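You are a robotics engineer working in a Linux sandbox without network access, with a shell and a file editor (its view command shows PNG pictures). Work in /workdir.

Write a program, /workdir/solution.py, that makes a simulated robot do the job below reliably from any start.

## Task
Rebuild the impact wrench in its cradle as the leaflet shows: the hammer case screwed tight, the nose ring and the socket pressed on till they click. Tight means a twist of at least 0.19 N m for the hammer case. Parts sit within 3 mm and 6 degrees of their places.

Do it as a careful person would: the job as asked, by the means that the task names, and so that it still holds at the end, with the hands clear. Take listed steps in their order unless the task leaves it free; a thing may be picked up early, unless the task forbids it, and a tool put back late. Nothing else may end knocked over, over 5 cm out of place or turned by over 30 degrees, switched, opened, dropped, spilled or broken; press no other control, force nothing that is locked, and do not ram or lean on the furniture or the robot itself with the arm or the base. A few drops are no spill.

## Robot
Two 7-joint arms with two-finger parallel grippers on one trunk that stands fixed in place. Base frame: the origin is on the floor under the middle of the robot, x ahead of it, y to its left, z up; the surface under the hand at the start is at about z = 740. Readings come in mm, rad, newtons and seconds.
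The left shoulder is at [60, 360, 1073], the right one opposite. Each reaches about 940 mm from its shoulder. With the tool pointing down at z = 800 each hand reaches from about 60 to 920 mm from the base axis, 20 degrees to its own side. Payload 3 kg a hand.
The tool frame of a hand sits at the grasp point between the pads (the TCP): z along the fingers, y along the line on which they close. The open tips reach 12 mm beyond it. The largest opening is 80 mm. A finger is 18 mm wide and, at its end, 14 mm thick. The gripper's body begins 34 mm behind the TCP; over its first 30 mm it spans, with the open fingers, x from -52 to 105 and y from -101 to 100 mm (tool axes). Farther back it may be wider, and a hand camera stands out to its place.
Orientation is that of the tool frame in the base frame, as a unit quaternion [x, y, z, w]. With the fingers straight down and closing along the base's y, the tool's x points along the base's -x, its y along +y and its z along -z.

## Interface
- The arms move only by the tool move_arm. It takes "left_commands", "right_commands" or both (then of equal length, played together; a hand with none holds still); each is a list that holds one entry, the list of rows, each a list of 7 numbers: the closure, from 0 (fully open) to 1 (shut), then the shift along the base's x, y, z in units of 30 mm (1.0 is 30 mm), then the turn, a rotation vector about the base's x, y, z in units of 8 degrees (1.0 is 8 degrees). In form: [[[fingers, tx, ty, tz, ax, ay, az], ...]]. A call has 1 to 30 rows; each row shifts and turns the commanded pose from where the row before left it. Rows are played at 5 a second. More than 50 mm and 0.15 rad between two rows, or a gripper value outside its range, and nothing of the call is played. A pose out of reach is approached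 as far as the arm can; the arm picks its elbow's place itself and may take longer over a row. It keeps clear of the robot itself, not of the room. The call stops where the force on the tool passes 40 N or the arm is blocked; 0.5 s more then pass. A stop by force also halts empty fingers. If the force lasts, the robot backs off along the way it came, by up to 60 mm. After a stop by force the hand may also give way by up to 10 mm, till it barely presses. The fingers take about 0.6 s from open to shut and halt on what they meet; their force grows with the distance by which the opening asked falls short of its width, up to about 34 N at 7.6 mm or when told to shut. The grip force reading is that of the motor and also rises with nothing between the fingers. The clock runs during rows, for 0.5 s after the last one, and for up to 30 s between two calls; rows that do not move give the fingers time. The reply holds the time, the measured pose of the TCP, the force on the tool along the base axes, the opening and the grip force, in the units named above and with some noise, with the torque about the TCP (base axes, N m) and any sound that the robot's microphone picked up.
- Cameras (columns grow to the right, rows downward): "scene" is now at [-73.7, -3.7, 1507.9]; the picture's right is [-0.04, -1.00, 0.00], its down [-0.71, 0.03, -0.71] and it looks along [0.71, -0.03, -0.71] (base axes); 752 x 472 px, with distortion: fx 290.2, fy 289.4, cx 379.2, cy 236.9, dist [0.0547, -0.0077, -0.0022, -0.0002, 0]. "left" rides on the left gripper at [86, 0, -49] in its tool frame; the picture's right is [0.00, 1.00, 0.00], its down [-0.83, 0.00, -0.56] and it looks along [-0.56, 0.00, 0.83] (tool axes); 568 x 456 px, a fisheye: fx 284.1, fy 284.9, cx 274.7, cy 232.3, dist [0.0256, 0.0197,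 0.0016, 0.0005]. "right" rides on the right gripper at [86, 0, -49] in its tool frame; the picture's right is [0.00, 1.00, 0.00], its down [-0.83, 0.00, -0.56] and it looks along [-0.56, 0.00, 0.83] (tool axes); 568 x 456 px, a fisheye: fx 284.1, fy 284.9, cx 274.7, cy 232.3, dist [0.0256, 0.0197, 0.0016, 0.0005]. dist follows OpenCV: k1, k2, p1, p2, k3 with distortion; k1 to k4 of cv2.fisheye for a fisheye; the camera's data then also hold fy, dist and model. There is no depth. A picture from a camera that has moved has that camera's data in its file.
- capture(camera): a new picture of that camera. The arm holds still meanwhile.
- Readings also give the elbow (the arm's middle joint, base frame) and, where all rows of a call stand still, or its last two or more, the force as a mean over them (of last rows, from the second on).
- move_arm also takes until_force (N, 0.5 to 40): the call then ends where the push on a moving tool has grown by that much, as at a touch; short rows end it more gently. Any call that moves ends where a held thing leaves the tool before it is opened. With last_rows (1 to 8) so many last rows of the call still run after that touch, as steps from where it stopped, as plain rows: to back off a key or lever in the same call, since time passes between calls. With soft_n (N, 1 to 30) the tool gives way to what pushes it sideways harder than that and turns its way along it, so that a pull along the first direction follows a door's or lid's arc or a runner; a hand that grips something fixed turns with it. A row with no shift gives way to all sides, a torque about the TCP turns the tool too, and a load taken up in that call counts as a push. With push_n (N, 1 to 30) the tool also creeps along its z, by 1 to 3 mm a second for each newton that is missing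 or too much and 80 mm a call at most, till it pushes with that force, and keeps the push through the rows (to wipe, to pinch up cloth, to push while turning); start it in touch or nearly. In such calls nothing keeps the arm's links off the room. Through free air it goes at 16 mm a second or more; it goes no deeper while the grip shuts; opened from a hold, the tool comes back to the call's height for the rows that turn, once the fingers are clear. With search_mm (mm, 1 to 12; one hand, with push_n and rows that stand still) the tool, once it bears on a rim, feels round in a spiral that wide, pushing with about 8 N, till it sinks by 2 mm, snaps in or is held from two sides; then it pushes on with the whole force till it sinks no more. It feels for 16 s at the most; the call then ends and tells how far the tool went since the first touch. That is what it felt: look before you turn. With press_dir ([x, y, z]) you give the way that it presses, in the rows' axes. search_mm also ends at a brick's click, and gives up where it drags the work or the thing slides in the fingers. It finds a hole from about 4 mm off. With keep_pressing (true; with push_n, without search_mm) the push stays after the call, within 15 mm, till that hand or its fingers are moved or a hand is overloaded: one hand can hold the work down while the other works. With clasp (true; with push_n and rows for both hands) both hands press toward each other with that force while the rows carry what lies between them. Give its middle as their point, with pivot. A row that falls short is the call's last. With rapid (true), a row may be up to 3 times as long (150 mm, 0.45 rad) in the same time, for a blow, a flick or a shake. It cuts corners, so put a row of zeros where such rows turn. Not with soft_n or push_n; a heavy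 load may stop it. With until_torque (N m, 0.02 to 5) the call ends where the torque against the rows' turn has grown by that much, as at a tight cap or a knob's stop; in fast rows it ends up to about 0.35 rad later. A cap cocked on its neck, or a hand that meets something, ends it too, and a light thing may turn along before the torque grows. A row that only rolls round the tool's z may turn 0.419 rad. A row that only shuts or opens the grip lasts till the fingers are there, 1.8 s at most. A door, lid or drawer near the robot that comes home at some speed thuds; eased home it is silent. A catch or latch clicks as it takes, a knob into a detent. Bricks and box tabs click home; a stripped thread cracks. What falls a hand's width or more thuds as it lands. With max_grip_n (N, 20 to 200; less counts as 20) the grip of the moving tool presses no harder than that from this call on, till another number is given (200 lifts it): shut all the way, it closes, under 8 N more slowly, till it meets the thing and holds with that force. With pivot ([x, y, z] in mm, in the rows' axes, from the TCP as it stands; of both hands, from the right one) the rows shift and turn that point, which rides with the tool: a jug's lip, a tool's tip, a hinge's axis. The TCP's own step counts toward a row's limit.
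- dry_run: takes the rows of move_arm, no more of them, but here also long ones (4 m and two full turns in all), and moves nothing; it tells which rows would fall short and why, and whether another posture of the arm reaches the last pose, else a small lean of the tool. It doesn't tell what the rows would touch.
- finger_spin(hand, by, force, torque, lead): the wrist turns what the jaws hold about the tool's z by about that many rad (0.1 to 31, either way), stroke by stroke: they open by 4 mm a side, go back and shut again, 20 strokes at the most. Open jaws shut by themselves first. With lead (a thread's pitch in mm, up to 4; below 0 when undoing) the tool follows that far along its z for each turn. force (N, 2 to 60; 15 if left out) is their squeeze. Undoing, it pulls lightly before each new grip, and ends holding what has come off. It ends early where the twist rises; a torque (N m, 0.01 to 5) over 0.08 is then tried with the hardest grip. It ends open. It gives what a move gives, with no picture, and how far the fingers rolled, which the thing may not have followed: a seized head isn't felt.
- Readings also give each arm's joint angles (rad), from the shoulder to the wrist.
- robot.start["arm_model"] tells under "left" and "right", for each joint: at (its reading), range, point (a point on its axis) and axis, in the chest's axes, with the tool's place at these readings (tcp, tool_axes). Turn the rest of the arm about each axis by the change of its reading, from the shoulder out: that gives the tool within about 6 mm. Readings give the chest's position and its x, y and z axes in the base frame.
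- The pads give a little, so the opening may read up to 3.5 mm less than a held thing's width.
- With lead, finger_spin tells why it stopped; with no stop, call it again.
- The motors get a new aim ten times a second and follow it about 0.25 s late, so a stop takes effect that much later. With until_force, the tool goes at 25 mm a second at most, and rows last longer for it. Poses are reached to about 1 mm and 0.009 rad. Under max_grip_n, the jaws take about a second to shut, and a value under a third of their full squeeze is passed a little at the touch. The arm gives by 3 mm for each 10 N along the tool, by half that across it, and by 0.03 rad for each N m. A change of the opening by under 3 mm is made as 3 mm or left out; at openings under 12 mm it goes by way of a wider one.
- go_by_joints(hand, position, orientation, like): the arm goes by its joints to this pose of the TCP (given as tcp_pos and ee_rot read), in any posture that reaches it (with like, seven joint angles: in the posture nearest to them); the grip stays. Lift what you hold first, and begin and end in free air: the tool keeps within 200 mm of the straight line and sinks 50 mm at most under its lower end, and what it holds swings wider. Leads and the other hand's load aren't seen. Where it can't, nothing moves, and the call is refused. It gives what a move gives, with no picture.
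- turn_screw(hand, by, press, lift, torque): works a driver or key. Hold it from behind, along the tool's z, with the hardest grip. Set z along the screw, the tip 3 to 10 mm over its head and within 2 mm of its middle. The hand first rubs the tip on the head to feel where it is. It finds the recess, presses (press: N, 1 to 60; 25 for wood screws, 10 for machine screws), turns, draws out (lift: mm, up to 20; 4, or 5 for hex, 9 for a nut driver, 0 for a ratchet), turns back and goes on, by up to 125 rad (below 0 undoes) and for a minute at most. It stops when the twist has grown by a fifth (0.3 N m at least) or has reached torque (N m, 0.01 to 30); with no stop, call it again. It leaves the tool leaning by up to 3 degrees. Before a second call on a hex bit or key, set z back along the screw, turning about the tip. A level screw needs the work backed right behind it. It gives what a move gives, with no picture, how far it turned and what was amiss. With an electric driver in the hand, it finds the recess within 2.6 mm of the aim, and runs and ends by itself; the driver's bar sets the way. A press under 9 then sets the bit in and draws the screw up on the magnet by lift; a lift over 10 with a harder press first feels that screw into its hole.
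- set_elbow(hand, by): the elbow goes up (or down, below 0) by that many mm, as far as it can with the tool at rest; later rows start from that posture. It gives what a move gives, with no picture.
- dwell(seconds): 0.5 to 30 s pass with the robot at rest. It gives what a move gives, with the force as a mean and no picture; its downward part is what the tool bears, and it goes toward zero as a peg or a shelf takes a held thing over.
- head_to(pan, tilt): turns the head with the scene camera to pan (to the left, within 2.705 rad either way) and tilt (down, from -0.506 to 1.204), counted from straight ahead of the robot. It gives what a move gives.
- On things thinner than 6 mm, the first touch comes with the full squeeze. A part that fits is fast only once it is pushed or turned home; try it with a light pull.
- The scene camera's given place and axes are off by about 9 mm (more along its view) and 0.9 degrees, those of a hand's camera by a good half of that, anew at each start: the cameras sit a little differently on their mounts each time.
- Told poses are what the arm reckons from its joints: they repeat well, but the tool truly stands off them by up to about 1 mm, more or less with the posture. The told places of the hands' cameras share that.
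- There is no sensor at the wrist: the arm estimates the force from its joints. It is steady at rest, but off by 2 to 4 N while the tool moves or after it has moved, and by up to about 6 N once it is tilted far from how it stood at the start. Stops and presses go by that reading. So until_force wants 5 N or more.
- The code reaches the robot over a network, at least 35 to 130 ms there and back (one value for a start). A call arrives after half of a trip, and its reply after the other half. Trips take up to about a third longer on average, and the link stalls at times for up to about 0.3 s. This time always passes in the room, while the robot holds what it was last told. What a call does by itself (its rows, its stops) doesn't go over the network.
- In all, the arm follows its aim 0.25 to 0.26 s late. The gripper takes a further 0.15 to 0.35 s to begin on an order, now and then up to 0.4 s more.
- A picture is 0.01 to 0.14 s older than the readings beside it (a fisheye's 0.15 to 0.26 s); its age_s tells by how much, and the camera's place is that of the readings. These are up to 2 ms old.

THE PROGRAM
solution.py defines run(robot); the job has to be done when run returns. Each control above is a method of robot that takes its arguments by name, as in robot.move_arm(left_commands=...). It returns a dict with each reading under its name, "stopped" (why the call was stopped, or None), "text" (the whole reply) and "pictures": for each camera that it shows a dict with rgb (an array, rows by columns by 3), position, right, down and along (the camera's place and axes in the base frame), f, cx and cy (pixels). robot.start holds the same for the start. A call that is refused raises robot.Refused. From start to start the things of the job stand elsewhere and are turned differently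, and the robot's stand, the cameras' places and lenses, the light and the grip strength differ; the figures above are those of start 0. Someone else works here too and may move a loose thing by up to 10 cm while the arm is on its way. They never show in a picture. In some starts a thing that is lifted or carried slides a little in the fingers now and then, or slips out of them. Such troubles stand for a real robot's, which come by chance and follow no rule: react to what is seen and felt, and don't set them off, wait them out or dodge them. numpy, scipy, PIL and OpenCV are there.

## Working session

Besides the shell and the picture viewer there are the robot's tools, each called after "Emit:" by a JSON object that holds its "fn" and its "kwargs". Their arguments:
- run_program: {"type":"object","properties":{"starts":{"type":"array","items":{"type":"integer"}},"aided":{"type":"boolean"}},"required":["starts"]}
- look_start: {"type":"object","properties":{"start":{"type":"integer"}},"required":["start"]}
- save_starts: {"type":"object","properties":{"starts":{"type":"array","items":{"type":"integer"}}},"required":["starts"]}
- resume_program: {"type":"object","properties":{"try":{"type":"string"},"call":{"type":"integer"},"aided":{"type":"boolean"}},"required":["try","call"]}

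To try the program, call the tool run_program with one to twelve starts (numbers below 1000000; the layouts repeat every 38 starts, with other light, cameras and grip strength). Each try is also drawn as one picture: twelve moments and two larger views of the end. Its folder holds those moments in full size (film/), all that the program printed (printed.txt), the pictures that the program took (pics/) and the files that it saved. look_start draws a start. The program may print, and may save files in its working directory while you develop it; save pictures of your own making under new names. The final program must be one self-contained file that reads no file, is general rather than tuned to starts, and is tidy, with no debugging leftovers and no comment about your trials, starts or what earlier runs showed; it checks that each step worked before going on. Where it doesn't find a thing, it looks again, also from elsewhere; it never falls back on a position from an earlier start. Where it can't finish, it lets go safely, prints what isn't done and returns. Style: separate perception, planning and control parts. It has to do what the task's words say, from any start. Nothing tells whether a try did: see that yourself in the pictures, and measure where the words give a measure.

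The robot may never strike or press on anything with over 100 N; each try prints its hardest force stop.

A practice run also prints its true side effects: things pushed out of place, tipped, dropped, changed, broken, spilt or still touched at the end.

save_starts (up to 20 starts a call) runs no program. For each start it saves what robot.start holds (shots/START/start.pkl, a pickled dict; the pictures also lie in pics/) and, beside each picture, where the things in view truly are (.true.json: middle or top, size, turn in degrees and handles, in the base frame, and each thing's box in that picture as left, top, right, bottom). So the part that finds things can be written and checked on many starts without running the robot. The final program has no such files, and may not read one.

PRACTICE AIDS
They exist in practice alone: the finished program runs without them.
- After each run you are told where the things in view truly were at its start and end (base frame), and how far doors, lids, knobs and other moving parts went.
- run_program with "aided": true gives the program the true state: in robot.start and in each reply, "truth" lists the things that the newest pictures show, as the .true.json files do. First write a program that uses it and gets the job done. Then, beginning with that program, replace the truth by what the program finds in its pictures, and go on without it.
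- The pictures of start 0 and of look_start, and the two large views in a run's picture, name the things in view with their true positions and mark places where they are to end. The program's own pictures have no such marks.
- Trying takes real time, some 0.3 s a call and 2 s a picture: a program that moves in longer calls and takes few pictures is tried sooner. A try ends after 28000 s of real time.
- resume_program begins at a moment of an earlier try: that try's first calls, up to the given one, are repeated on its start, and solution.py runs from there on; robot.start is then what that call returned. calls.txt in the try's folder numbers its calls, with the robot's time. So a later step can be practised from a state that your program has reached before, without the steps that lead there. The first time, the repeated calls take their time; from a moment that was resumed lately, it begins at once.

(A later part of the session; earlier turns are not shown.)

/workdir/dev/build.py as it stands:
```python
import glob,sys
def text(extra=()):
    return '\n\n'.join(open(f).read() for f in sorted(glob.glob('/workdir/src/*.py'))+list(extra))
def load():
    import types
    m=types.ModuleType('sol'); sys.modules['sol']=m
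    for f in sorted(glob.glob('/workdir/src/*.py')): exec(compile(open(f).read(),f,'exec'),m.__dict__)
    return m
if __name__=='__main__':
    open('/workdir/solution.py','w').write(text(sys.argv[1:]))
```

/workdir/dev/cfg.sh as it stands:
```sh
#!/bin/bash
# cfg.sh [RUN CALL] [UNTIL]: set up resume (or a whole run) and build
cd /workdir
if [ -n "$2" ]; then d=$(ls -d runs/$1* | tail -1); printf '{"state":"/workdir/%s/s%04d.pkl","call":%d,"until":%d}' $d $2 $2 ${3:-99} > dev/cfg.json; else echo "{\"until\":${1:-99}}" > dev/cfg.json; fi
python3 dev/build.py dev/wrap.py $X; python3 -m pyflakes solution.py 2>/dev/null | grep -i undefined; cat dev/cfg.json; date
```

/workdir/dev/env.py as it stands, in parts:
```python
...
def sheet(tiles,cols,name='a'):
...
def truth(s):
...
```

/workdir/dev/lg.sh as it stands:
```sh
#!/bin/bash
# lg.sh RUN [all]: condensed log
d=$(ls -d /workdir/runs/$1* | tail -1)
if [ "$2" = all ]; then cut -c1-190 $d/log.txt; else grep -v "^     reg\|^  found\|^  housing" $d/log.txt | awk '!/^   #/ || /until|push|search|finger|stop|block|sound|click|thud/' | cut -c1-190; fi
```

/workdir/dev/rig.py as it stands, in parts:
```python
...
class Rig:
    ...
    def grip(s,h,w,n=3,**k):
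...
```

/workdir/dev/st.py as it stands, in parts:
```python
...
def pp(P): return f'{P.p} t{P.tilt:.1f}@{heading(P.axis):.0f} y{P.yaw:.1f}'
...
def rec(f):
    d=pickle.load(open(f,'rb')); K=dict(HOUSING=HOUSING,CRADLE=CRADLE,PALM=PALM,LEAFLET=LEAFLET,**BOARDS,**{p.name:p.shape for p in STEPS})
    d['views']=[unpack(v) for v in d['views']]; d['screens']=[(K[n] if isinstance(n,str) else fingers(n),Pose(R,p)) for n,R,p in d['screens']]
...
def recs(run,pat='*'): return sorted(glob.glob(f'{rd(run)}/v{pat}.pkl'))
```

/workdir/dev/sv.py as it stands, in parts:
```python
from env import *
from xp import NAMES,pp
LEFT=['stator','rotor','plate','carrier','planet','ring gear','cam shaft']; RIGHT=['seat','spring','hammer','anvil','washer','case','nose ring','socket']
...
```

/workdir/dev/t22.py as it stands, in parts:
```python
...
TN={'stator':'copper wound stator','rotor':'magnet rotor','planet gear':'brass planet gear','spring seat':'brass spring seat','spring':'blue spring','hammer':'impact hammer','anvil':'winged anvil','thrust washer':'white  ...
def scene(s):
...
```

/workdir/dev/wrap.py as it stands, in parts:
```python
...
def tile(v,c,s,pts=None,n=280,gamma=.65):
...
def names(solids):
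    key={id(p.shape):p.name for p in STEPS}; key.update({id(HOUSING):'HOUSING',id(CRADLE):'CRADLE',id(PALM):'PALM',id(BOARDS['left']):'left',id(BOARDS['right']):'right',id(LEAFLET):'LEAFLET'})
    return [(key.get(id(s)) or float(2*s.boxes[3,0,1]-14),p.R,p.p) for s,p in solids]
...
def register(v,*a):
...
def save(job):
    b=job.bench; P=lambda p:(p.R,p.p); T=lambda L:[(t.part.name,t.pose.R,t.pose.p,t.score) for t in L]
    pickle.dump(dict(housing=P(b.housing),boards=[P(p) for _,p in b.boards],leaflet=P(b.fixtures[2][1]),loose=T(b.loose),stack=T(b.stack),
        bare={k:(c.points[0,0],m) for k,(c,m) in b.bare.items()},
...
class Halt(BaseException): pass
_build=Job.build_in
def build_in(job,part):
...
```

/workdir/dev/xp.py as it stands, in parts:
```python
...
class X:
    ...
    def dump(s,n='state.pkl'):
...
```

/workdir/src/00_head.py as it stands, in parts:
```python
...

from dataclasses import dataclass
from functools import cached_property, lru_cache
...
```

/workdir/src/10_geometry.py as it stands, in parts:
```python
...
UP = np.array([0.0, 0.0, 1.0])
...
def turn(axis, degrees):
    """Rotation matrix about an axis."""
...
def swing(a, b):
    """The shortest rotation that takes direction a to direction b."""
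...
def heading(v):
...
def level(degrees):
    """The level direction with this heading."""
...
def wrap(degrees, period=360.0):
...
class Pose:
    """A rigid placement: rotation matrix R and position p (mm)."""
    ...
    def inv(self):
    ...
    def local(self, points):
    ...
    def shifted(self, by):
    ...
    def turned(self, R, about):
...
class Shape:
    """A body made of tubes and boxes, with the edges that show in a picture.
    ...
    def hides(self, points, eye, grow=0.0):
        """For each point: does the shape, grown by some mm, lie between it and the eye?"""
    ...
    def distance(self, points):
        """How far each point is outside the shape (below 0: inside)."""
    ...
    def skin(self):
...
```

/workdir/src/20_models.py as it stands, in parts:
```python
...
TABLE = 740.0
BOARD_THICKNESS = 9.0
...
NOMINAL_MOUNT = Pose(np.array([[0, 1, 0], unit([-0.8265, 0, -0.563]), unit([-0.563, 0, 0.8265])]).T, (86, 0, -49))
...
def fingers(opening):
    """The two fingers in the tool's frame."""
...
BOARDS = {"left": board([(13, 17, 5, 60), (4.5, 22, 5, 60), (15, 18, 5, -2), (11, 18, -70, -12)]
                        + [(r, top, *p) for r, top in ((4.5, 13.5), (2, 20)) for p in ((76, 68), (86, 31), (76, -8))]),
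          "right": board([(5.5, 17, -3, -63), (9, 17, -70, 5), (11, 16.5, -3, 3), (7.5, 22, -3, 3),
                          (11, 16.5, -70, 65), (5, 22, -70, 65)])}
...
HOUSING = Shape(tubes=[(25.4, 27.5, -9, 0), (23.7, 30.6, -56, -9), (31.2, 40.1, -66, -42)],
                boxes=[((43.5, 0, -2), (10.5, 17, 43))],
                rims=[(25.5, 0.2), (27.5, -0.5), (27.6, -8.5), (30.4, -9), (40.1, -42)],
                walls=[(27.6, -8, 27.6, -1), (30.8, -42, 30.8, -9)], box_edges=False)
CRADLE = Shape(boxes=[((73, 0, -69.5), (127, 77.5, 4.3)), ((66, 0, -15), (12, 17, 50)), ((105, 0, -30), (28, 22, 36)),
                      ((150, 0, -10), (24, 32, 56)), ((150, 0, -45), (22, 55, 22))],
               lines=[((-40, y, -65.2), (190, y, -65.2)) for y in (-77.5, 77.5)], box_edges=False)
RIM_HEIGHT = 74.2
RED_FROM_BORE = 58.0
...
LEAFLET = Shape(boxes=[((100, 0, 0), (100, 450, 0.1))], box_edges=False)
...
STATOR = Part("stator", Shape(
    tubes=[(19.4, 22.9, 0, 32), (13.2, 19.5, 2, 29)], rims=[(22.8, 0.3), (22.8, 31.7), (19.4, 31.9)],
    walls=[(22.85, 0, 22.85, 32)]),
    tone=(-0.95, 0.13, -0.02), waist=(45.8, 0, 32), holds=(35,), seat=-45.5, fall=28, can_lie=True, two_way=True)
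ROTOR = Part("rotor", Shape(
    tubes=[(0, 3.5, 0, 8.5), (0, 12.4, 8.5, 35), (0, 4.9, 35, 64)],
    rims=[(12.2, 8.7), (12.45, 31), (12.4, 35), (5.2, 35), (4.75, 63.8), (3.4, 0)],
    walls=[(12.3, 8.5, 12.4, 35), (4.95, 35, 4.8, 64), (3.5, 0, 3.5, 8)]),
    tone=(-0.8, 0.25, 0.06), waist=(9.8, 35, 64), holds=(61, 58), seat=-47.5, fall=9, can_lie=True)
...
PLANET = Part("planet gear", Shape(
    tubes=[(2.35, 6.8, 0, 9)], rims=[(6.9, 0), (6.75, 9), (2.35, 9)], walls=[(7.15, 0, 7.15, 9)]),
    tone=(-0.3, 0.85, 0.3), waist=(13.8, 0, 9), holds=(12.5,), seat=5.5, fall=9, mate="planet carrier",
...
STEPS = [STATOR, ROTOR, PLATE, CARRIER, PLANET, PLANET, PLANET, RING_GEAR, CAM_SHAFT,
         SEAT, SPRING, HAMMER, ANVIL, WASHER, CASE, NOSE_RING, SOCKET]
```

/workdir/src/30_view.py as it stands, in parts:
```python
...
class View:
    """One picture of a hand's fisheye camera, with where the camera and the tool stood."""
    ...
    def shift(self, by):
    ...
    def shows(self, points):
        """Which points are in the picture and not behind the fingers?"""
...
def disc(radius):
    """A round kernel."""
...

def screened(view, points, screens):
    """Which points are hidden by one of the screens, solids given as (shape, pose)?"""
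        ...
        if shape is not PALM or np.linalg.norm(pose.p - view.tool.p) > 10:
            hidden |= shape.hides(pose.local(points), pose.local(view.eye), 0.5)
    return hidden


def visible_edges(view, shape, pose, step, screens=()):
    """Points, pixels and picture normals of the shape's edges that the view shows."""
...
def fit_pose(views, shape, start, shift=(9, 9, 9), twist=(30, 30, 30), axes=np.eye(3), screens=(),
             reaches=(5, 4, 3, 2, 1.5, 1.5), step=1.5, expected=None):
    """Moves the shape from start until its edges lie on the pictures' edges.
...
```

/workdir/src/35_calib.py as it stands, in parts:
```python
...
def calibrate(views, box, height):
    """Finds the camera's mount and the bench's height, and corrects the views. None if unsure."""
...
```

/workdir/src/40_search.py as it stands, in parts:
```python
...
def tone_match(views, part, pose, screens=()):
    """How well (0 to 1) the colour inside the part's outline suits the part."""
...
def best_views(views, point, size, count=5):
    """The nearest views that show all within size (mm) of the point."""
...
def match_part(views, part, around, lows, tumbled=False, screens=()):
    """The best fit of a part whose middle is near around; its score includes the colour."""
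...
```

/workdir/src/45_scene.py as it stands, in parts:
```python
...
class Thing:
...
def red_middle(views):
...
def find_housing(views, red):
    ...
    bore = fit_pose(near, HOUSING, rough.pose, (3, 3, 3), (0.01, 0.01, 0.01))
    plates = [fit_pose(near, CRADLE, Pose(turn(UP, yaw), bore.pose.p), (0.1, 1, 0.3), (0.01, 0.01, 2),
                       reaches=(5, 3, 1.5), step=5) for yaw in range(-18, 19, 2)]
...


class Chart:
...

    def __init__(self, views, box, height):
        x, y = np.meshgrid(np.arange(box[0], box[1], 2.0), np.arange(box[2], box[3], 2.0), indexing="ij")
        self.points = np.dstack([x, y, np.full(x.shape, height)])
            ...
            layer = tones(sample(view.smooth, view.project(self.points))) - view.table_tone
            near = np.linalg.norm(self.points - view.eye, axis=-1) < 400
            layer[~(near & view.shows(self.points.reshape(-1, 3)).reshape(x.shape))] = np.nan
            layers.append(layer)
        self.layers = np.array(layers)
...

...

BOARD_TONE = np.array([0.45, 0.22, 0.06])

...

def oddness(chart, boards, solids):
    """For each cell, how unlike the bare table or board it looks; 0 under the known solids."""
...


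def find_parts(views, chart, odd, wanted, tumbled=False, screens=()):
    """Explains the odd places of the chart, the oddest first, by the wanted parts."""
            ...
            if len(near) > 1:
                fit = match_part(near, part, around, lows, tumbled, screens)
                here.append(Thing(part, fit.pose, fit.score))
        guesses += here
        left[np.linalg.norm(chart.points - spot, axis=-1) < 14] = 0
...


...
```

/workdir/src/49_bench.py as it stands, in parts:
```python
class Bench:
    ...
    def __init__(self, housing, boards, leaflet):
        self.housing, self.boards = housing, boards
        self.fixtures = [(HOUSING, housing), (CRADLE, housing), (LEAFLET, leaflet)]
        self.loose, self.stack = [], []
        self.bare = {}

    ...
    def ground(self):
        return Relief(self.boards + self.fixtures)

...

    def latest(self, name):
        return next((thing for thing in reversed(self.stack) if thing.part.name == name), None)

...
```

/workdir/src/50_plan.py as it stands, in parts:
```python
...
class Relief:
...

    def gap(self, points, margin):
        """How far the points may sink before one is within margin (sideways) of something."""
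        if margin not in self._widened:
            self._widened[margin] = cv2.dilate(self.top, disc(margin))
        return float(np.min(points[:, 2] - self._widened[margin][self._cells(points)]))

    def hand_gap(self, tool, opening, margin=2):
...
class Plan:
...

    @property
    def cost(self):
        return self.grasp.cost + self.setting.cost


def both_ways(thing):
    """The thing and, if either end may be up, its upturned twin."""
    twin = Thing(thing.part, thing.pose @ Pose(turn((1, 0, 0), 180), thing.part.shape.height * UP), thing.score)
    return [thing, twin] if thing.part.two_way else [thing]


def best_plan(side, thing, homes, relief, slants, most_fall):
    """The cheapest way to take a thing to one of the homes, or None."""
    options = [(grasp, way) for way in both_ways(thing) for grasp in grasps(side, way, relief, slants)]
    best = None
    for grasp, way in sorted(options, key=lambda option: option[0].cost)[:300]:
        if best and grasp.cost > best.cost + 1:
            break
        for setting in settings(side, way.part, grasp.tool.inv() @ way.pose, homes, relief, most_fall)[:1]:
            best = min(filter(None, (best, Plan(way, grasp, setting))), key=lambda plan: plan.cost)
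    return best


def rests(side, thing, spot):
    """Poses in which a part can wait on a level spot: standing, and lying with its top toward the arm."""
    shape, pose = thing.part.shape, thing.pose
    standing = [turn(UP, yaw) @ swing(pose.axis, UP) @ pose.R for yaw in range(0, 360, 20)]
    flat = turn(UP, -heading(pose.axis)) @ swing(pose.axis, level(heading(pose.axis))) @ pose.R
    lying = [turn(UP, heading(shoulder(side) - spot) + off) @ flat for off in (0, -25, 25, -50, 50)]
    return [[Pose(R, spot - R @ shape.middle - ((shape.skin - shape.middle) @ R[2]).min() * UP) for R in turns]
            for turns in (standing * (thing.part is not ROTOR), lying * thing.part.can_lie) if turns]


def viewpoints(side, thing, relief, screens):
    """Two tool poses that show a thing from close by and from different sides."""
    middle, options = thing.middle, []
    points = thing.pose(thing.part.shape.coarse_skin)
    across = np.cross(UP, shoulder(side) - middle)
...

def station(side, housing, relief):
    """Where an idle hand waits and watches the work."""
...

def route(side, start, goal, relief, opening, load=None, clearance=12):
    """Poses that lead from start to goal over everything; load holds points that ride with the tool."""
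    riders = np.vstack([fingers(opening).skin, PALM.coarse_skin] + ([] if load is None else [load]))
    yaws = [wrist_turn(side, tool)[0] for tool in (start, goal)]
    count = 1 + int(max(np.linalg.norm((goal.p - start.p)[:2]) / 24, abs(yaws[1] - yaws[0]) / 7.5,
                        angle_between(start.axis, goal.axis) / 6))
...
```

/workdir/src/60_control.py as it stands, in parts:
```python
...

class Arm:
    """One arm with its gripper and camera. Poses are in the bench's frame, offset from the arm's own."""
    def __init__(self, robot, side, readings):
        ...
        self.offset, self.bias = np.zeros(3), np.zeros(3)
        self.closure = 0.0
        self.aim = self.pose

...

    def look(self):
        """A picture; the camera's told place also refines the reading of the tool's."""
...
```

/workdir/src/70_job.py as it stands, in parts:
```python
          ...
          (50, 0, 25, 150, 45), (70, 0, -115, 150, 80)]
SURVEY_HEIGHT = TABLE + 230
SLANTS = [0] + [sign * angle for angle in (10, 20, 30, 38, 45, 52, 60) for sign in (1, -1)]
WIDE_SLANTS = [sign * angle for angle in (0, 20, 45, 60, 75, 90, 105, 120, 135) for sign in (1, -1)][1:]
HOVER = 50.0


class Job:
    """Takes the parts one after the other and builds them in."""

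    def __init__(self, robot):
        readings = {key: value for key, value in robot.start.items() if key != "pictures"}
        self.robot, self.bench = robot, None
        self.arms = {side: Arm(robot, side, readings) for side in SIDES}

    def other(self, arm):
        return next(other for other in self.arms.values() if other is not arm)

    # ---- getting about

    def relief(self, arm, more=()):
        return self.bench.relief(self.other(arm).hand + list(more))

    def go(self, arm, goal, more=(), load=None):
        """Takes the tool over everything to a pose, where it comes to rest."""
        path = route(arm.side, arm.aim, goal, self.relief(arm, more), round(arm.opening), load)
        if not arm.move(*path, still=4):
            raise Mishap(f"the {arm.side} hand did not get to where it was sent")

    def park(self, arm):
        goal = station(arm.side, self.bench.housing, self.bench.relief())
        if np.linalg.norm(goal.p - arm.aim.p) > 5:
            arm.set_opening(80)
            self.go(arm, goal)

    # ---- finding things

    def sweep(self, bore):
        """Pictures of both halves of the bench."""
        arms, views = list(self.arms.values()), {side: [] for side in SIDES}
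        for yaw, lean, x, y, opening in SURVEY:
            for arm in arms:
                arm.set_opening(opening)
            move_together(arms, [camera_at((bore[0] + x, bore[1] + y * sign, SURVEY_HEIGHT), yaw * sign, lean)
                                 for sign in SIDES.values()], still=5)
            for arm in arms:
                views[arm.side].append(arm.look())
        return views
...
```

View /workdir/pics/a.png

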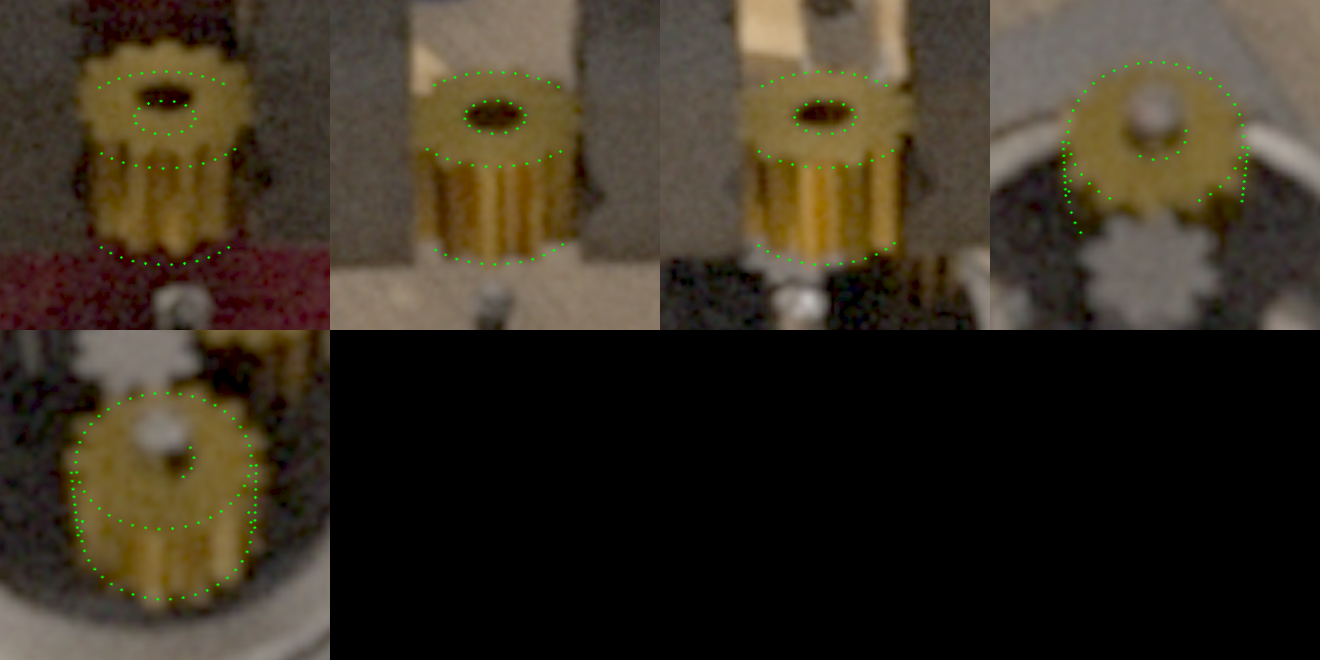

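```bash
cd /workdir; python3 - <<'E'
p='/workdir/src/20_models.py'; s=open(p).read()
s=s.replace("rims=[(6.9, 0), (6.75, 9), (2.35, 9)],","rims=[(6.9, 0), (6.75, 9)] + [(2.25, 9)] * 3,")
open(p,'w').write(s)
p='/workdir/src/50_plan.py'; s=open(p).read()
a=s.index('def station('); b=s.index('def route(')
s=s[:a]+'''def station(side, housing, relief, bearing=0.0):
    """Where an idle hand waits and watches the work; with a bearing, from nearer the robot."""
    tool = camera_at(housing.p + (-10, 265 * SIDES[side], 66), -90 * SIDES[side], 35)
    return relief.raised(tool.turned(turn(UP, bearing * SIDES[side]), housing.p))


def watching_bearing(side, part, held, home):
    """The bearing from which a hand on this side sees the part past the fingers that hold it."""
    eye = (held @ home.inv())(home.p + (0, 265 * SIDES[side], 40))
    hidden = fingers(part.waist[0]).hides(held(part.shape.skin), eye, 0.5)
    return 50.0 if hidden.mean() > 0.75 else 0.0


def free_spots(side, chart, bare, relief, radius, count=3):
    """Level places, bare for some way around, where the arm works with ease."""
    heights = relief.heights(chart.points.reshape(-1, 3), 2).reshape(bare.shape)
    kernel = disc(radius / 2 + 3)
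    flat = cv2.dilate(heights, kernel) - cv2.erode(heights, kernel) < 1
    low = np.pad(bare & (heights < TABLE + BOARD_THICKNESS + 1), 1).astype(np.uint8)
    room = 2 * cv2.distanceTransform(low, cv2.DIST_L2, 5)[1:-1, 1:-1]
    reach = np.linalg.norm((chart.points - shoulder(side))[..., :2], axis=-1)
    merit = np.where(flat & (room > radius), np.minimum(room - radius, 45) - np.abs(reach - 600) / 4, -np.inf)
    spots = []
    while len(spots) < count and np.isfinite(merit.max()):
        cell = np.unravel_index(merit.argmax(), merit.shape)
        spots.append(np.r_[chart.points[cell][:2], heights[cell]])
        merit[np.linalg.norm(chart.points - chart.points[cell], axis=-1) < 70] = -np.inf
    return spots


'''+s[b:]
s=s.replace('''    def gap(self, points, margin):
        """How far the points may sink before one is within margin (sideways) of something."""
        if margin not in self._widened:
            self._widened[margin] = cv2.dilate(self.top, disc(margin))
        return float(np.min(points[:, 2] - self._widened[margin][self._cells(points)]))
''','''    def heights(self, points, margin):
        """The top of whatever is within margin (sideways) of each point."""
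        if margin not in self._widened:
            self._widened[margin] = cv2.dilate(self.top, disc(margin))
        return self._widened[margin][self._cells(points)]

    def gap(self, points, margin):
        """How far the points may sink before one is within margin of something."""
        return float(np.min(points[:, 2] - self.heights(points, margin)))
''')
s=s.replace("def route(side, start, goal, relief, opening, load=None, clearance=12):","def route(side, start, goal, relief, opening, load=None):")
s=s.replace("    yaws = [wrist_turn(side, tool)[0] for tool in (start, goal)]\n","    clearance = 12 if load is None else 18\n    yaws = [wrist_turn(side, tool)[0] for tool in (start, goal)]\n")
a=s.index('def rests('); b=s.index('def viewpoints(')
s=s[:a]+'''def rests(side, thing, spot, standing):
    """Poses in which a part can wait on a level spot: standing, or lying with its top toward the arm."""
    shape, pose = thing.part.shape, thing.pose
    if standing:
        turns = [turn(UP, yaw) @ swing(pose.axis, UP) @ pose.R for yaw in range(0, 360, 20)]
    else:
        flat = turn(UP, -heading(pose.axis)) @ swing(pose.axis, level(heading(pose.axis))) @ pose.R
        turns = [turn(UP, heading(shoulder(side) - spot) + off) @ flat for off in (0, -25, 25, -50, 50)]
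    return [Pose(R, spot - R @ shape.middle - ((shape.skin - shape.middle) @ R[2]).min() * UP) for R in turns]


'''+s[b:]
open(p,'w').write(s)

p='/workdir/src/45_scene.py'; s=open(p).read()
a=s.index('def oddness('); b=s.index('def find_parts(')
s=s[:a]+'''def oddness(chart, grounds, solids):
    """For each cell, how unlike the bare table, board or cradle it looks; 0 under the known solids."""
    covered = np.any([chart.under(*solid, 7) for solid in solids], 0)
    off = np.linalg.norm(chart.layers / TONE_SPREAD, axis=-1)
    for ground in grounds:
        on = chart.under(*ground, 0)
        if np.sum(on & ~covered & (chart.count > 1)) > 200:
            tone = np.median(chart.tone[on & ~covered & (chart.count > 1)], 0)
            own, on = np.linalg.norm((chart.layers - tone) / TONE_SPREAD, axis=-1), on.astype(np.uint8)
            off = np.where(cv2.erode(on, disc(2)), own, np.where(cv2.dilate(on, disc(2)), np.minimum(off, own), off))
    glitter = chart.median(np.abs(chart.layers[..., 0] - chart.tone[..., 0])) / 0.2
    return (np.clip(chart.median(off) + glitter - 1.0, 0, 2.5) * (chart.count > 1) * ~covered).astype(np.float32)


'''+s[b:]
s=s.replace("BOARD_TONE = np.array([0.45, 0.22, 0.06])","TONE_SPREAD = np.array([0.3, 0.13, 0.06])")
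s=s.replace("plates = [fit_pose(near, CRADLE,","plates = [fit_pose(near, BASE_PLATE,")
open(p,'w').write(s)
p='/workdir/src/20_models.py'; s=open(p).read()
a=s.index('CRADLE = '); b=s.index('RIM_HEIGHT =')
s=s[:a]+'''HANDLE = Shape(boxes=[((66, 0, -15), (12, 17, 50)), ((105, 0, -30), (28, 22, 36)), ((150, 0, -10), (24, 32, 56)),
                      ((150, 0, -45), (22, 55, 22))], box_edges=False)
BASE_PLATE = Shape(boxes=[((73, 0, -69.5), (127, 77.5, 4.3))],
                   lines=[((-40, y, -65.2), (190, y, -65.2)) for y in (-77.5, 77.5)], box_edges=False)
'''+s[b:]
open(p,'w').write(s)
p='/workdir/src/49_bench.py'; s=open(p).read()
s=s.replace('''        self.housing, self.boards = housing, boards
        self.fixtures = [(HOUSING, housing), (CRADLE, housing), (LEAFLET, leaflet)]
''','''        self.housing, self.grounds = housing, boards + [(BASE_PLATE, housing)]
        self.fixtures = [(HOUSING, housing), (HANDLE, housing), (LEAFLET, leaflet)]
''').replace("self.boards + self.fixtures","self.grounds + self.fixtures")
s=s.replace('''    def latest(self, name):''','''    @property
    def missing(self):
        """The parts that are neither built in nor known to lie somewhere."""
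        parts = STEPS[len(self.stack):]
        for thing in self.loose:
            parts.remove(thing.part)
        return parts

    def explore(self, side, views, wanted, tumbled):
        """Adds those of the wanted parts that the views show to the loose ones, and notes the bare places."""
        def odd():
            return oddness(chart, self.grounds, self.fixtures + [thing.solid for thing in self.loose + self.stack])

        chart = Chart(views, self.area(side), TABLE + 13)
        self.loose += find_parts(views, chart, odd(), wanted, tumbled, self.fixtures[:2])
        self.bare[side] = chart, (cv2.GaussianBlur(odd(), (0, 0), 2.5) < 0.5) & (chart.count > 1)

    def review(self, side, views):
        """Forgets the loose things that are gone from their places and searches for all that is missing."""
        for thing in list(self.loose):
            near = best_views(views, thing.middle, 0.5 * thing.part.shape.radius)
            if len(near) > 1 and self.side_of(thing.middle) == side:
                self.loose.remove(thing)
                seen = refit(near, thing, ())
                if seen.score * tone_match(near, seen.part, seen.pose) > max(0.28, 0.6 * thing.score):
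                    self.loose.append(seen)
        self.explore(side, views, self.missing, True)

    def waiting_places(self, side, thing, relief):
        """Lists of poses in which a part could be put down, the better ones first."""
        shape = thing.part.shape
        for standing in [True] * (thing.part is not ROTOR) + [False] * thing.part.can_lie:
            radius = np.linalg.norm(shape.skin[:, :2], axis=1).max() if standing else shape.radius
            for spot in free_spots(side, *self.bare[side], relief, radius):
                yield rests(side, thing, spot, standing)

    def latest(self, name):''')
open(p,'w').write(s)

p='/workdir/src/70_job.py'; s=open(p).read()
s=s[:s.index('class Job:')]+'''class Job:
    """Takes the parts one after the other and builds them in."""

    def __init__(self, robot):
        readings = {key: value for key, value in robot.start.items() if key != "pictures"}
        self.robot, self.bench = robot, None
        self.arms = {side: Arm(robot, side, readings) for side in SIDES}

    def other(self, arm):
        return next(other for other in self.arms.values() if other is not arm)

    # ---- getting about

    def relief(self, arm):
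        return self.bench.relief(self.other(arm).hand)

    def go(self, arm, goal, more=()):
        """Takes the tool over everything to a pose, where it comes to rest."""
        load = arm.load.pose(arm.load.part.shape.coarse_skin) if arm.load else None
        relief = self.bench.relief(self.other(arm).hand + list(more))
        if not arm.move(*route(arm.side, arm.aim, goal, relief, round(arm.opening), load), still=4):
            arm.check_load()
            raise Mishap(f"the {arm.side} hand did not get to where it was sent")

    def park(self, arm, bearing=0.0, more=()):
        goal = station(arm.side, self.bench.housing, self.bench.relief(more), bearing)
        if np.linalg.norm(goal.p - arm.aim.p) > 5:
            arm.set_opening(80)
            self.go(arm, goal, more)

    # ---- finding things

    def survey(self):
        """Calibrates the cameras and finds the housing, the boards, the leaflet and the parts."""
        red = red_middle([View(self.robot.start["pictures"][side], 80, NOMINAL_MOUNT) for side in SIDES])
        arms, views = list(self.arms.values()), {side: [] for side in SIDES}
        for stop in SURVEY:
            for arm in arms:
                arm.set_opening(stop[-1])
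            move_together(arms, [survey_pose(side, red - RED_FROM_BORE * level(0), stop) for side in SIDES], still=5)
            for arm in arms:
                views[arm.side].append(arm.look())
        housings, charts, boards = {}, [], []
        for side, arm in self.arms.items():
            x, y = int(red[0]), sorted(int(red[1]) + SIDES[side] * dy for dy in (-50, 550))
            arm.mount, table = calibrate(views[side], (x - 250, x + 230, *y), TABLE)
            self.shift_frame(arm, views[side], (TABLE - table) * UP)
            arm.table_tone = Chart(views[side], (x - 240, x + 160, *y), TABLE).table_tone()
            for view in views[side]:
                view.table_tone = arm.table_tone
            housings[side] = find_housing(views[side], red)
        housing = Pose(turn(UP, np.mean([fit.pose.yaw for fit in housings.values()])),
                       np.mean([fit.pose.p for fit in housings.values()], 0))
        for side, arm in self.arms.items():
            self.shift_frame(arm, views[side], (housing.p - housings[side].pose.p) * (1, 1, 0))
            x, y = housing.p[:2]
            charts.append(Chart(views[side], (x - 180, x + 335, *sorted(y + SIDES[side] * np.array([20, 560]))), TABLE + 6))
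            boards.append((BOARDS[side], find_board(views[side], charts[-1], BOARDS[side]).pose))
        self.bench = Bench(housing, boards, find_leaflet(charts, housing))
        for side, wanted in (("left", STEPS[:9]), ("right", STEPS[9:])):
            self.bench.explore(side, views[side], wanted, False)

    @staticmethod
    def shift_frame(arm, views, by):
        arm.shift_frame(by)
        for view in views:
            view.shift(by)

    def search(self, arm, aside):
        """Looks over the arm's half of the bench anew, from places that lie aside of the survey's."""
        self.park(self.other(arm))
        arm.set_opening(80)
        views = []
        for stop in SURVEY + CLOSE_SURVEY:
            with suppress(Mishap):
                self.go(arm, self.relief(arm).raised(survey_pose(arm.side, self.bench.housing.p + aside, stop)))
            views.append(arm.look())
        self.bench.review(arm.side, views)

    def inspect(self, arm, thing, lows):
        """Looks at a thing from close by. Returns it as it is, or None if it is not there."""
        screens, views = self.bench.screens(thing.middle), []
        arm.set_opening(80)
        for tool in viewpoints(arm.side, thing, self.bench.relief(self.other(arm).hand + [thing.solid]), screens):
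            self.go(arm, tool, [thing.solid])
            views.append(arm.look())
        lowest = thing.pose(thing.part.shape.skin)[:, 2].min()
        seen = recognise(views, thing, lowest + lows, screens) if views else None
        return seen if seen and seen.score > 0.3 else None

    def locate(self, part):
        """Takes a part of this kind off the list of loose ones, with the arm that has looked at it."""
        sides = list(SIDES) if self.last_side == "left" else list(SIDES)[::-1]
        searches = list(product(((0, 0, 0), (-30, 25, 0)), sides))
        while True:
            for thing in [thing for thing in self.bench.loose if thing.part is part]:
                self.last_side = self.bench.side_of(thing.middle)
                arm = self.arms[self.last_side]
                self.park(self.other(arm))
                self.bench.loose.remove(thing)
                seen = self.inspect(arm, thing, np.arange(-6, 6.1, 1.5))
                if seen:
                    return arm, seen
            if not searches:
                raise GiveUp(f"the {part.name} is not to be found")
            aside, side = searches.pop(0)
            self.search(self.arms[side], aside)

    # ---- handling

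    def pick(self, arm, plan):
        """Takes the thing of a plan, after a last look at it."""
        thing, tool = plan.thing, plan.grasp.tool
        arm.set_opening(plan.grasp.opening)
        self.go(arm, tool.shifted(-HOVER * tool.axis), [thing.solid])
        seen = refit([arm.look()], thing, self.bench.screens(thing.middle), (2, 2, 0.03), (0.1, 0.1, 0.1))
        if seen.score < 0.25 or np.linalg.norm(seen.middle - thing.middle) > 2.5:
            raise Mishap(f"the {thing.part.name} has moved")
        tool = tool.shifted(seen.middle - thing.middle)
        arm.move(*[tool.shifted(-way * tool.axis) for way in (7, 4, 2, 1, 0)], pace=5, still=2, until_force=8)
        if np.linalg.norm(arm.pose.p - tool.p) > 2.5:
            raise Mishap(f"the fingers met something on their way to the {thing.part.name}")
        held = arm.pose.inv() @ seen.pose
        arm.grip(Thing(thing.part, held.shifted((0, -held(thing.part.holds[0] * UP)[1], 0))))

    def let_go(self, arm):
        arm.open_to(arm.load.part.waist[0] + 6)
        arm.load = None
        arm.move(arm.aim.shifted(-HOVER * arm.aim.axis), pace=10, still=4)

    def put_down(self, arm, choices):
        """Sets the load on the bench, in the first of the listed places that the hand can reach."""
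        part, held = arm.load.part, arm.load.pose
        for homes in choices:
            for setting in settings(arm.side, part, held, homes, self.relief(arm), 3)[:1]:
                tool = setting.home @ held.inv()
                self.go(arm, tool.shifted(20 * UP))
                arm.move(tool.shifted((setting.fall - 1.5) * UP), pace=1.5, still=2, until_force=5)
                self.bench.loose.append(Thing(part, setting.home, 0.4))
                return self.let_go(arm)
        raise GiveUp(f"there is no place to put the {part.name} down")

    def shift_aside(self, arm, thing):
        """Moves a thing to a free spot, turned so that it can be taken better from there."""
        relief = self.relief(arm)
        for homes in self.bench.waiting_places(arm.side, thing, self.bench.relief([thing.solid])):
            plan = best_plan(arm.side, thing, homes, relief, WIDE_SLANTS, 3)
            if plan:
                self.pick(arm, plan)
                return self.put_down(arm, [homes])
        raise GiveUp(f"the {thing.part.name} cannot be taken as it lies")

    def look_at_work(self, arm, more=()):
        """Views of the housing from both hands, the given one first, and how far that one was off."""
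        views, eyes = [arm.look(), self.other(arm).look()], []
        for view in views:
            eyes.append(view.eye)
            register(view, self.bench.work, arm.hand + list(more))
        return views, views[0].eye - eyes[0]

    def measure_load(self, arm):
        """Finds how the load sits in the fingers, against the housing. Tells whether it has slid."""
        arm.check_load()
        part, held = arm.load.part, arm.load.pose
        views, drift = self.look_at_work(arm, [(part.shape, arm.pose @ held)])
        seen = fit_held(views, part, held, self.bench.work + arm.hand)
        if seen.score < 0.2:
            raise Mishap(f"the {part.name} is not seen in the fingers")
        arm.load = Thing(part, views[0].tool.inv() @ seen.pose)
        arm.drift = drift
        return np.linalg.norm(arm.load.pose(part.shape.skin) - held(part.shape.skin), axis=1).max() > 3.5

    def set_on(self, arm, home):
        """Carries the load over its place, lines it up and lowers it until it is in. Returns its home."""
        part = arm.load.part
        entry = max(0.0, -self.bench.relief().gap(home(part.shape.skin), 3))
        self.go(arm, home.shifted((entry + 16) * UP) @ arm.load.pose.inv())
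        nudges = [(0, 0, 0), (0, 0, 0), (0.9, 0, 0), (-0.9, 0, 0), (0, 0.9, 0), (0, -0.9, 0)]
        for _ in range(len(nudges) + 3):
            slid = self.measure_load(arm)
            found = settings(arm.side, part, arm.load.pose, self.bench.homes(part) if slid else [home],
                             self.relief(arm), part.fall + 1.5)
            if not found or not nudges:
                break
            home, fall = found[0].home, found[0].fall
            tool = (home @ arm.load.pose.inv()).shifted(-arm.drift)
            if slid:
                self.go(arm, tool.shifted((entry + 16) * UP))
                continue
            above = tool.shifted((max(entry, fall) + 4) * UP + nudges.pop(0))
            arm.settle(above)
            arm.move(arm.aim.shifted((tool.p[2] + fall - 1.5 - arm.aim.p[2]) * UP), pace=1.3, still=2, until_force=6)
            arm.check_load()
            if arm.pose.p[2] - tool.p[2] < max(part.fall, fall) + 1:
                return home
            arm.move(above.shifted(2 * UP), pace=4, still=4)
        raise Mishap(f"the {part.name} does not go into its place")

    def check_place(self, arm, part, home):
        """Adds the part to the stack if it is seen at home; else to the loose ones, if it is seen at all."""
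        views, _ = self.look_at_work(arm, [(part.shape, home)])
        screens = self.bench.work + arm.hand
        seen = refit(views, Thing(part, home), screens, (0.5, 0.5, 0.5), (0.5, 0.5, 3))
        if seen.score * tone_match(views, part, seen.pose, screens) < 0.33 or not is_home(seen, home):
            seen = self.inspect(arm, Thing(part, home), np.arange(0, 30, 1.5))
        if seen and is_home(seen, home):
            self.bench.stack.append(seen)
        else:
            self.bench.loose += [seen] if seen else []
            raise Mishap(f"the {part.name} is not in its place")

    def build_in(self, part):
        arm, thing = self.locate(part)
        try:
            plan = best_plan(arm.side, thing, self.bench.homes(part), self.relief(arm), SLANTS, part.fall)
            if plan is None:
                return self.shift_aside(arm, thing)
            watcher = self.other(arm)
            held = plan.grasp.tool.inv() @ plan.thing.pose
            self.park(watcher, watching_bearing(watcher.side, part, held, plan.setting.home), [thing.solid])
            self.pick(arm, plan)
        except Mishap:
            self.bench.loose.append(thing)
            raise
        home = self.set_on(arm, plan.setting.home)
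        self.let_go(arm)
        self.check_place(arm, part, home)

    def recover(self):
        """Frees the hands after a mishap."""
        for arm in self.arms.values():
            if arm.load:
                thing = Thing(arm.load.part, arm.pose @ arm.load.pose)
                self.put_down(arm, self.bench.waiting_places(arm.side, thing, self.relief(arm)))

    def finish(self):
        tries = 0
        while len(self.bench.stack) < len(STEPS):
            done = len(self.bench.stack)
            try:
                self.recover()
                self.build_in(STEPS[done])
            except Mishap as mishap:
                print(f"Trying again: {mishap}.")
            tries = 0 if len(self.bench.stack) > done else tries + 1
            if tries > 7:
                raise GiveUp(f"the {STEPS[done].name} could not be built in")


def run(robot):
    job = Job(robot)
    job.survey()
    job.finish()
'''
s=s.replace("self.robot, self.bench = robot, None","self.robot, self.bench, self.last_side = robot, None, \"left\"")
s=s.replace('''SURVEY_HEIGHT = TABLE + 230
''','''CLOSE_SURVEY = [(0, 0, -150, 60, 80), (-60, 0, -20, 170, 80)]
''').replace('''HOVER = 50.0
''','''HOVER = 50.0


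def survey_pose(side, bore, stop):
    yaw, lean, x, y, _ = stop
    return camera_at((bore[0] + x, bore[1] + y * SIDES[side], TABLE + 230), yaw * SIDES[side], lean)


def is_home(thing, home):
    """Whether a thing sits well within what is asked."""
    tilt = min(thing.pose.tilt, 180 - thing.pose.tilt) if thing.part.two_way else thing.pose.tilt
    off = thing.middle - home(thing.part.shape.middle)
    return np.linalg.norm(off[:2]) < 2.2 and abs(off[2]) < 2.5 and tilt < 4.5
''')
open(p,'w').write(s)
p='/workdir/src/60_control.py'; s=open(p).read()
s=s.replace('''class Arm:''','''class GiveUp(Exception):
    """The job cannot be finished."""


class Arm:''')
s=s.replace('''        self.closure = 0.0
''','''        self.closure, self.load, self.drift = 0.0, None, np.zeros(3)
''')
s=s.replace('''    def look(self):''','''    def grip(self, load):
        """Shuts the fingers on a thing, whose pose is given in the tool's frame."""
        self.load = load
        self.open_to(0)
        self.check_load()

    def check_load(self):
        if self.load and not -5 < self.opening - self.load.part.waist[0] < 2:
            name, self.load = self.load.part.name, None
            self.open_to(min(self.opening + 10, 80))
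            raise Mishap(f"the fingers do not hold the {name}")

    def look(self):''')
open(p,'w').write(s)
p='/workdir/src/00_head.py'; s=open(p).read()
s=s.replace('from dataclasses','from contextlib import suppress\nfrom dataclasses')
open(p,'w').write(s)
for p in('/workdir/dev/wrap.py','/workdir/dev/st.py'):
    s=open(p).read()
    s=s.replace("id(CRADLE):'CRADLE'","id(HANDLE):'HANDLE',id(BASE_PLATE):'BASE_PLATE'").replace("CRADLE=CRADLE","CRADLE=HANDLE,HANDLE=HANDLE,BASE_PLATE=BASE_PLATE").replace("in b.boards]","in b.grounds[:2]]")
    s=s.replace("_build=Job.build_in","_build=Job.build_in; LAST=[None]")
    open(p,'w').write(s)
E
cat > dev/t29.py <<'E'
from st import *
from sv import survey
import t22
for s in map(int,sys.argv[1:]):
    D,H,B,L,box=t22.scene(s); b=Bench(H,B,L); T=truth(s)
    for h,wanted in(('left',STEPS[:9]),('right',STEPS[9:])):
        t0=time.time(); b.explore(h,D[h],wanted,False); print(s,h,f'{time.time()-t0:.0f}s',end=' ')
    for f in b.loose:
        ts=[t for t in T if t['name']==t22.TN.get(f.part.name,f.part.name)]
        if ts:
            t=min(ts,key=lambda t:np.linalg.norm(f.middle-t['centre'])); e=f.middle-t['centre']
            if np.linalg.norm(e)>3 or abs(f.pose.tilt-t['tilt'])>5: print('!!',f.part.name,e.round(),round(f.pose.tilt),t['tilt'],end=' ')
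    print('missing',[p.name for p in b.missing],'min',round(min(f.score for f in b.loose),2))
    P=lambda p:(p.R,p.p)
    os.makedirs(f'/workdir/runs/sim{s}_',exist_ok=True)
    pickle.dump(dict(housing=P(b.housing),boards=[P(p) for _,p in B],leaflet=P(L),loose=[(t.part.name,t.pose.R,t.pose.p,t.score) for t in b.loose],stack=[],bare={k:(c.points[0,0],m) for k,(c,m) in b.bare.items()}),open(f'/workdir/runs/sim{s}_/s0000.pkl','wb'))
E
sed -i 's/^from xp import NAMES,pp//' dev/sv.py; (python3 dev/t29.py 0 3 5 7 & python3 dev/t29.py 2 4 6 8; wait) 2>&1 | tail -20
```

```text
2 left 38s 2 right 14s !! ring gear [-138. -137.    9.] 24 15 missing [] min 0.41
4 left 12s 4 right 13s !! anvil [-69. 166.  10.] 33 0 missing [] min 0.46
6 left 13s 6 right 29s !! ring gear [-173. -228.    9.] 19 14 missing [] min 0.46
8 left 11s 8 right 28s !! nose ring [ 90. 279.  10.] 20 19 missing [] min 0.46
0 left 38s 0 right 31s !! ring gear [  96. -160.    7.] 29 13 missing [] min 0.41
3 left 12s 3 right 46s !! nose ring [-121.  305.   11.] 13 0 !! hammer case [10. 16. -2.] 94 82 missing [] min 0.28
5 left 11s 5 right 13s !! bearing plate [ -47. -138.    6.] 29 17 missing [] min 0.5
7 left 12s 7 right 25s !! bearing plate [  51. -204.    2.] 29 0 missing [] min 0.47
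```

```bash
cd /workdir; python3 - <<'E'
p='/workdir/src/45_scene.py'; s=open(p).read()
s=s.replace('''    def __init__(self, views, box, height):
        x, y =''','''    def __init__(self, views, box, height, screens=()):
        x, y =''')
s=s.replace('''            near = np.linalg.norm(self.points - view.eye, axis=-1) < 400
            layer[~(near & view.shows(self.points.reshape(-1, 3)).reshape(x.shape))] = np.nan
''','''            seen = np.linalg.norm(self.points - view.eye, axis=-1) < 400
            seen[seen] = view.shows(self.points[seen])
            seen[seen] = ~screened(view, self.points[seen], screens, 4)
            layer[~seen] = np.nan
''')
s=s.replace('''                here.append(Thing(part, fit.pose, fit.score))
''','''                inside = min([shape.distance(pose.local(fit.pose(part.shape.skin))).min() for shape, pose in screens[:1]])
                here.append(Thing(part, fit.pose, fit.score * (inside > -3)))
''')
s=s.replace("def find_parts(views, chart, odd, wanted, tumbled=False, screens=()):","def find_parts(views, chart, odd, wanted, tumbled, housing):")
s=s.replace("fit = match_part(near, part, around, lows, tumbled, screens)","fit = match_part(near, part, around, lows, tumbled, [(HOUSING, housing), (HANDLE, housing)])")
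s=s.replace('''                inside = min([shape.distance(pose.local(fit.pose(part.shape.skin))).min() for shape, pose in screens[:1]])
                here.append(Thing(part, fit.pose, fit.score * (inside > -3)))
''','''                beside = np.linalg.norm((fit.pose(part.shape.middle) - housing.p)[:2]) > 35
                here.append(Thing(part, fit.pose, fit.score * beside))
''')
open(p,'w').write(s)
p='/workdir/src/30_view.py'; s=open(p).read()
s=s.replace("def screened(view, points, screens):","def screened(view, points, screens, grow=0.5):").replace("pose.local(view.eye), 0.5)\n    return hidden","pose.local(view.eye), grow)\n    return hidden")
open(p,'w').write(s)
p='/workdir/src/49_bench.py'; s=open(p).read()
s=s.replace("chart = Chart(views, self.area(side), TABLE + 13)","chart = Chart(views, self.area(side), TABLE + 13, self.work + self.fixtures[1:2])").replace("wanted, tumbled, self.fixtures[:2])","wanted, tumbled, self.housing)")
open(p,'w').write(s)
E
(python3 dev/t29.py 0 3 5 7 & python3 dev/t29.py 2 4 6 8; wait) 2>&1 | tail -20
```

```text
2 left 38s 2 right 14s missing [] min 0.41
4 left 12s 4 right 14s missing [] min 0.46
6 left 11s 6 right 29s missing [] min 0.46
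8 left 11s 8 right 26s missing [] min 0.46
0 left 37s 0 right 30s missing [] min 0.41
3 left 11s 3 right 47s !! hammer case [-23.  79.   7.] 103 82 missing [] min 0.28
5 left 10s 5 right 14s missing [] min 0.45
7 left 11s 7 right 23s missing [] min 0.47
```

```bash
cd /workdir; dev/cfg.sh 15
```

```text
{"until":15}
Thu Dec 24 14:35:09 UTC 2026
```

Emit:
{"fn": "run_program", "kwargs": {"starts": [0]}}

```text
start 0: the program ran to its end; ended at 128 s after 58 calls; force stops 0; side effects: none; picture: runs/017_start0/film.png
truly, at the start (base frame, mm): copper wound stator middle [821.0, 354.0, 762.0], turned -67.0 degrees; magnet rotor middle [582.0, 220.0, 781.0], turned -165.0 degrees; bearing plate middle [687.0, 143.0, 753.0], turned -18.0 degrees; planet carrier middle [576.0, 370.0, 754.0], turned -94.0 degrees; brass planet gear middle [763.0, 331.0, 758.0], turned -86.0 degrees; brass planet gear middle [776.0, 292.0, 758.0], turned -86.0 degrees; brass planet gear middle [769.0, 253.0, 758.0], turned -86.0 degrees; ring gear middle [559.0, 154.0, 752.0], turned 128.0 degrees; cam shaft middle [667.0, 378.0, 769.0], turned -175.0 degrees; brass spring seat middle [638.0, -206.0, 761.0], turned -85.0 degrees; blue spring middle [557.0, -233.0, 751.0], turned -10.0 degrees; impact hammer middle [616.0, -345.0, 764.0], turned -82.0 degrees; winged anvil middle [722.0, -148.0, 768.0], turned -171.0 degrees; white thrust washer middle [710.0, -263.0, 758.0], turned -85.0 degrees; hammer case middle [812.0, -188.0, 778.0], turned 1.0 degrees; rubber nose ring middle [791.0, -305.0, 754.0], turned -85.0 degrees
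truly, at the end (base frame, mm): copper wound stator middle [665.0, 0.0, 789.0], turned -95.0 degrees; magnet rotor middle [582.0, 220.0, 781.0], turned -165.0 degrees; bearing plate middle [687.0, 143.0, 753.0], turned -18.0 degrees; planet carrier middle [576.0, 370.0, 754.0], turned -94.0 degrees; ring gear middle [559.0, 154.0, 752.0], turned 128.0 degrees; cam shaft middle [667.0, 378.0, 769.0], turned -175.0 degrees; brass spring seat middle [638.0, -206.0, 761.0], turned -85.0 degrees; blue spring middle [557.0, -233.0, 751.0], turned -10.0 degrees; impact hammer middle [616.0, -345.0, 764.0], turned -82.0 degrees; winged anvil middle [722.0, -148.0, 768.0], turned -171.0 degrees; white thrust washer middle [710.0, -263.0, 758.0], turned -85.0 degrees; hammer case middle [812.0, -188.0, 778.0], turned 1.0 degrees; rubber nose ring middle [791.0, -305.0, 754.0], turned -85.0 degrees; black nut socket middle [743.0, -392.0, 754.0], turned 69.0 degrees; stripped wrench body middle [733.0, 0.0, 805.0], turned -90.0 degrees; service cradle middle [740.0, 0.0, 767.0], turned -90.0 degrees
Trying again: the stator is not in its place.
se GiveUp(f"the {thing.part.name} cannot be taken as it lies")
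<run_path>.GiveUp: the stator cannot be taken as it lies
```

```bash
cd /workdir; dev/lg.sh 017 | grep -v "^  pick\|'until_force': 8" | cut -c1-150 | head -150
```

```text
STEP 0 stator call 30 t=68s cpu=52
  rec stator [815.23 353.93 747.31] t19.6@6 y0.3 s0.58
  plan cost 8.7 grasp [826.93 355.08 780.28] lean 0 yaw 6 home [665.18   1.21 769.27] t0.0@0 y-29.9 fall 25.5
  held stator [665.23   2.68 832.63] t1.6@-43 y-30.9 s0.57
     slid [-0.11  0.28 -0.47] [-0.1   1.39  1.05]
   #46 move_a l23 {'until_force': 6} [664.9   0.1 829.4] F[ 1.  -1.   0.4] w45.4  
  check_p stator [665.42   1.16 769.59] t0.1@140 y-29.9 s0.51
  rec stator [664.46   4.42 769.65] t8.0@-73 y-29.8 s0.44
  MISHAP the stator is not in its place
STEP 0 stator call 54 t=100s cpu=55
  rec stator [664.51   4.29 774.09] t6.5@-53 y-71.9 s0.46
  plan None
  plan None
  plan None
  plan None
  plan None
  plan None
  plan None
  File "solution.py", line 1812, in build_in
    return self.shift_aside(arm, thing)
           ~~~~~~~~~~~~~~~~^^^^^^^^^^^^
  File "solution.py", line 1746, in shift_aside
    raise GiveUp(f"the {thing.part.name} cannot be taken as it lies")
<run_path>.GiveUp: the stator cannot be taken as it lies

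END call 58 t=106s cpu=57
stack
```

```bash
cd /workdir; cat > dev/t28.py <<'E'
from st import *
ims=[]
for pat in('*check_p','0054_rec'):
    d=rec(recs('017',pat)[0]); P=Pose(None,(665.18,1.21,773)); 
    t=refit(d['views'],Thing(STATOR,P),d['screens'],(.5,.5,.5),(.5,.5,3)); print(pp(t.pose),t.score,tone_match(d['views'],STATOR,t.pose,d['screens']),tone_match(d['views'],STATOR,t.pose))
    for v in d['views']: ims.append(tile(v,P(32*UP),33,visible_edges(v,STATOR.shape,P,1.5,d['screens'])[0],n=330,gamma=.5))
sheet(ims,4)
E
python3 dev/t28.py
```

```text
[664.8    1.16 772.23] t0.1@-40 y0.0 0.5047330049494027 0.5070198628392726 1.0
[665.35   1.06 772.57] t0.2@-33 y0.0 0.39549290908973694 0.8800949444120145 1.0
```

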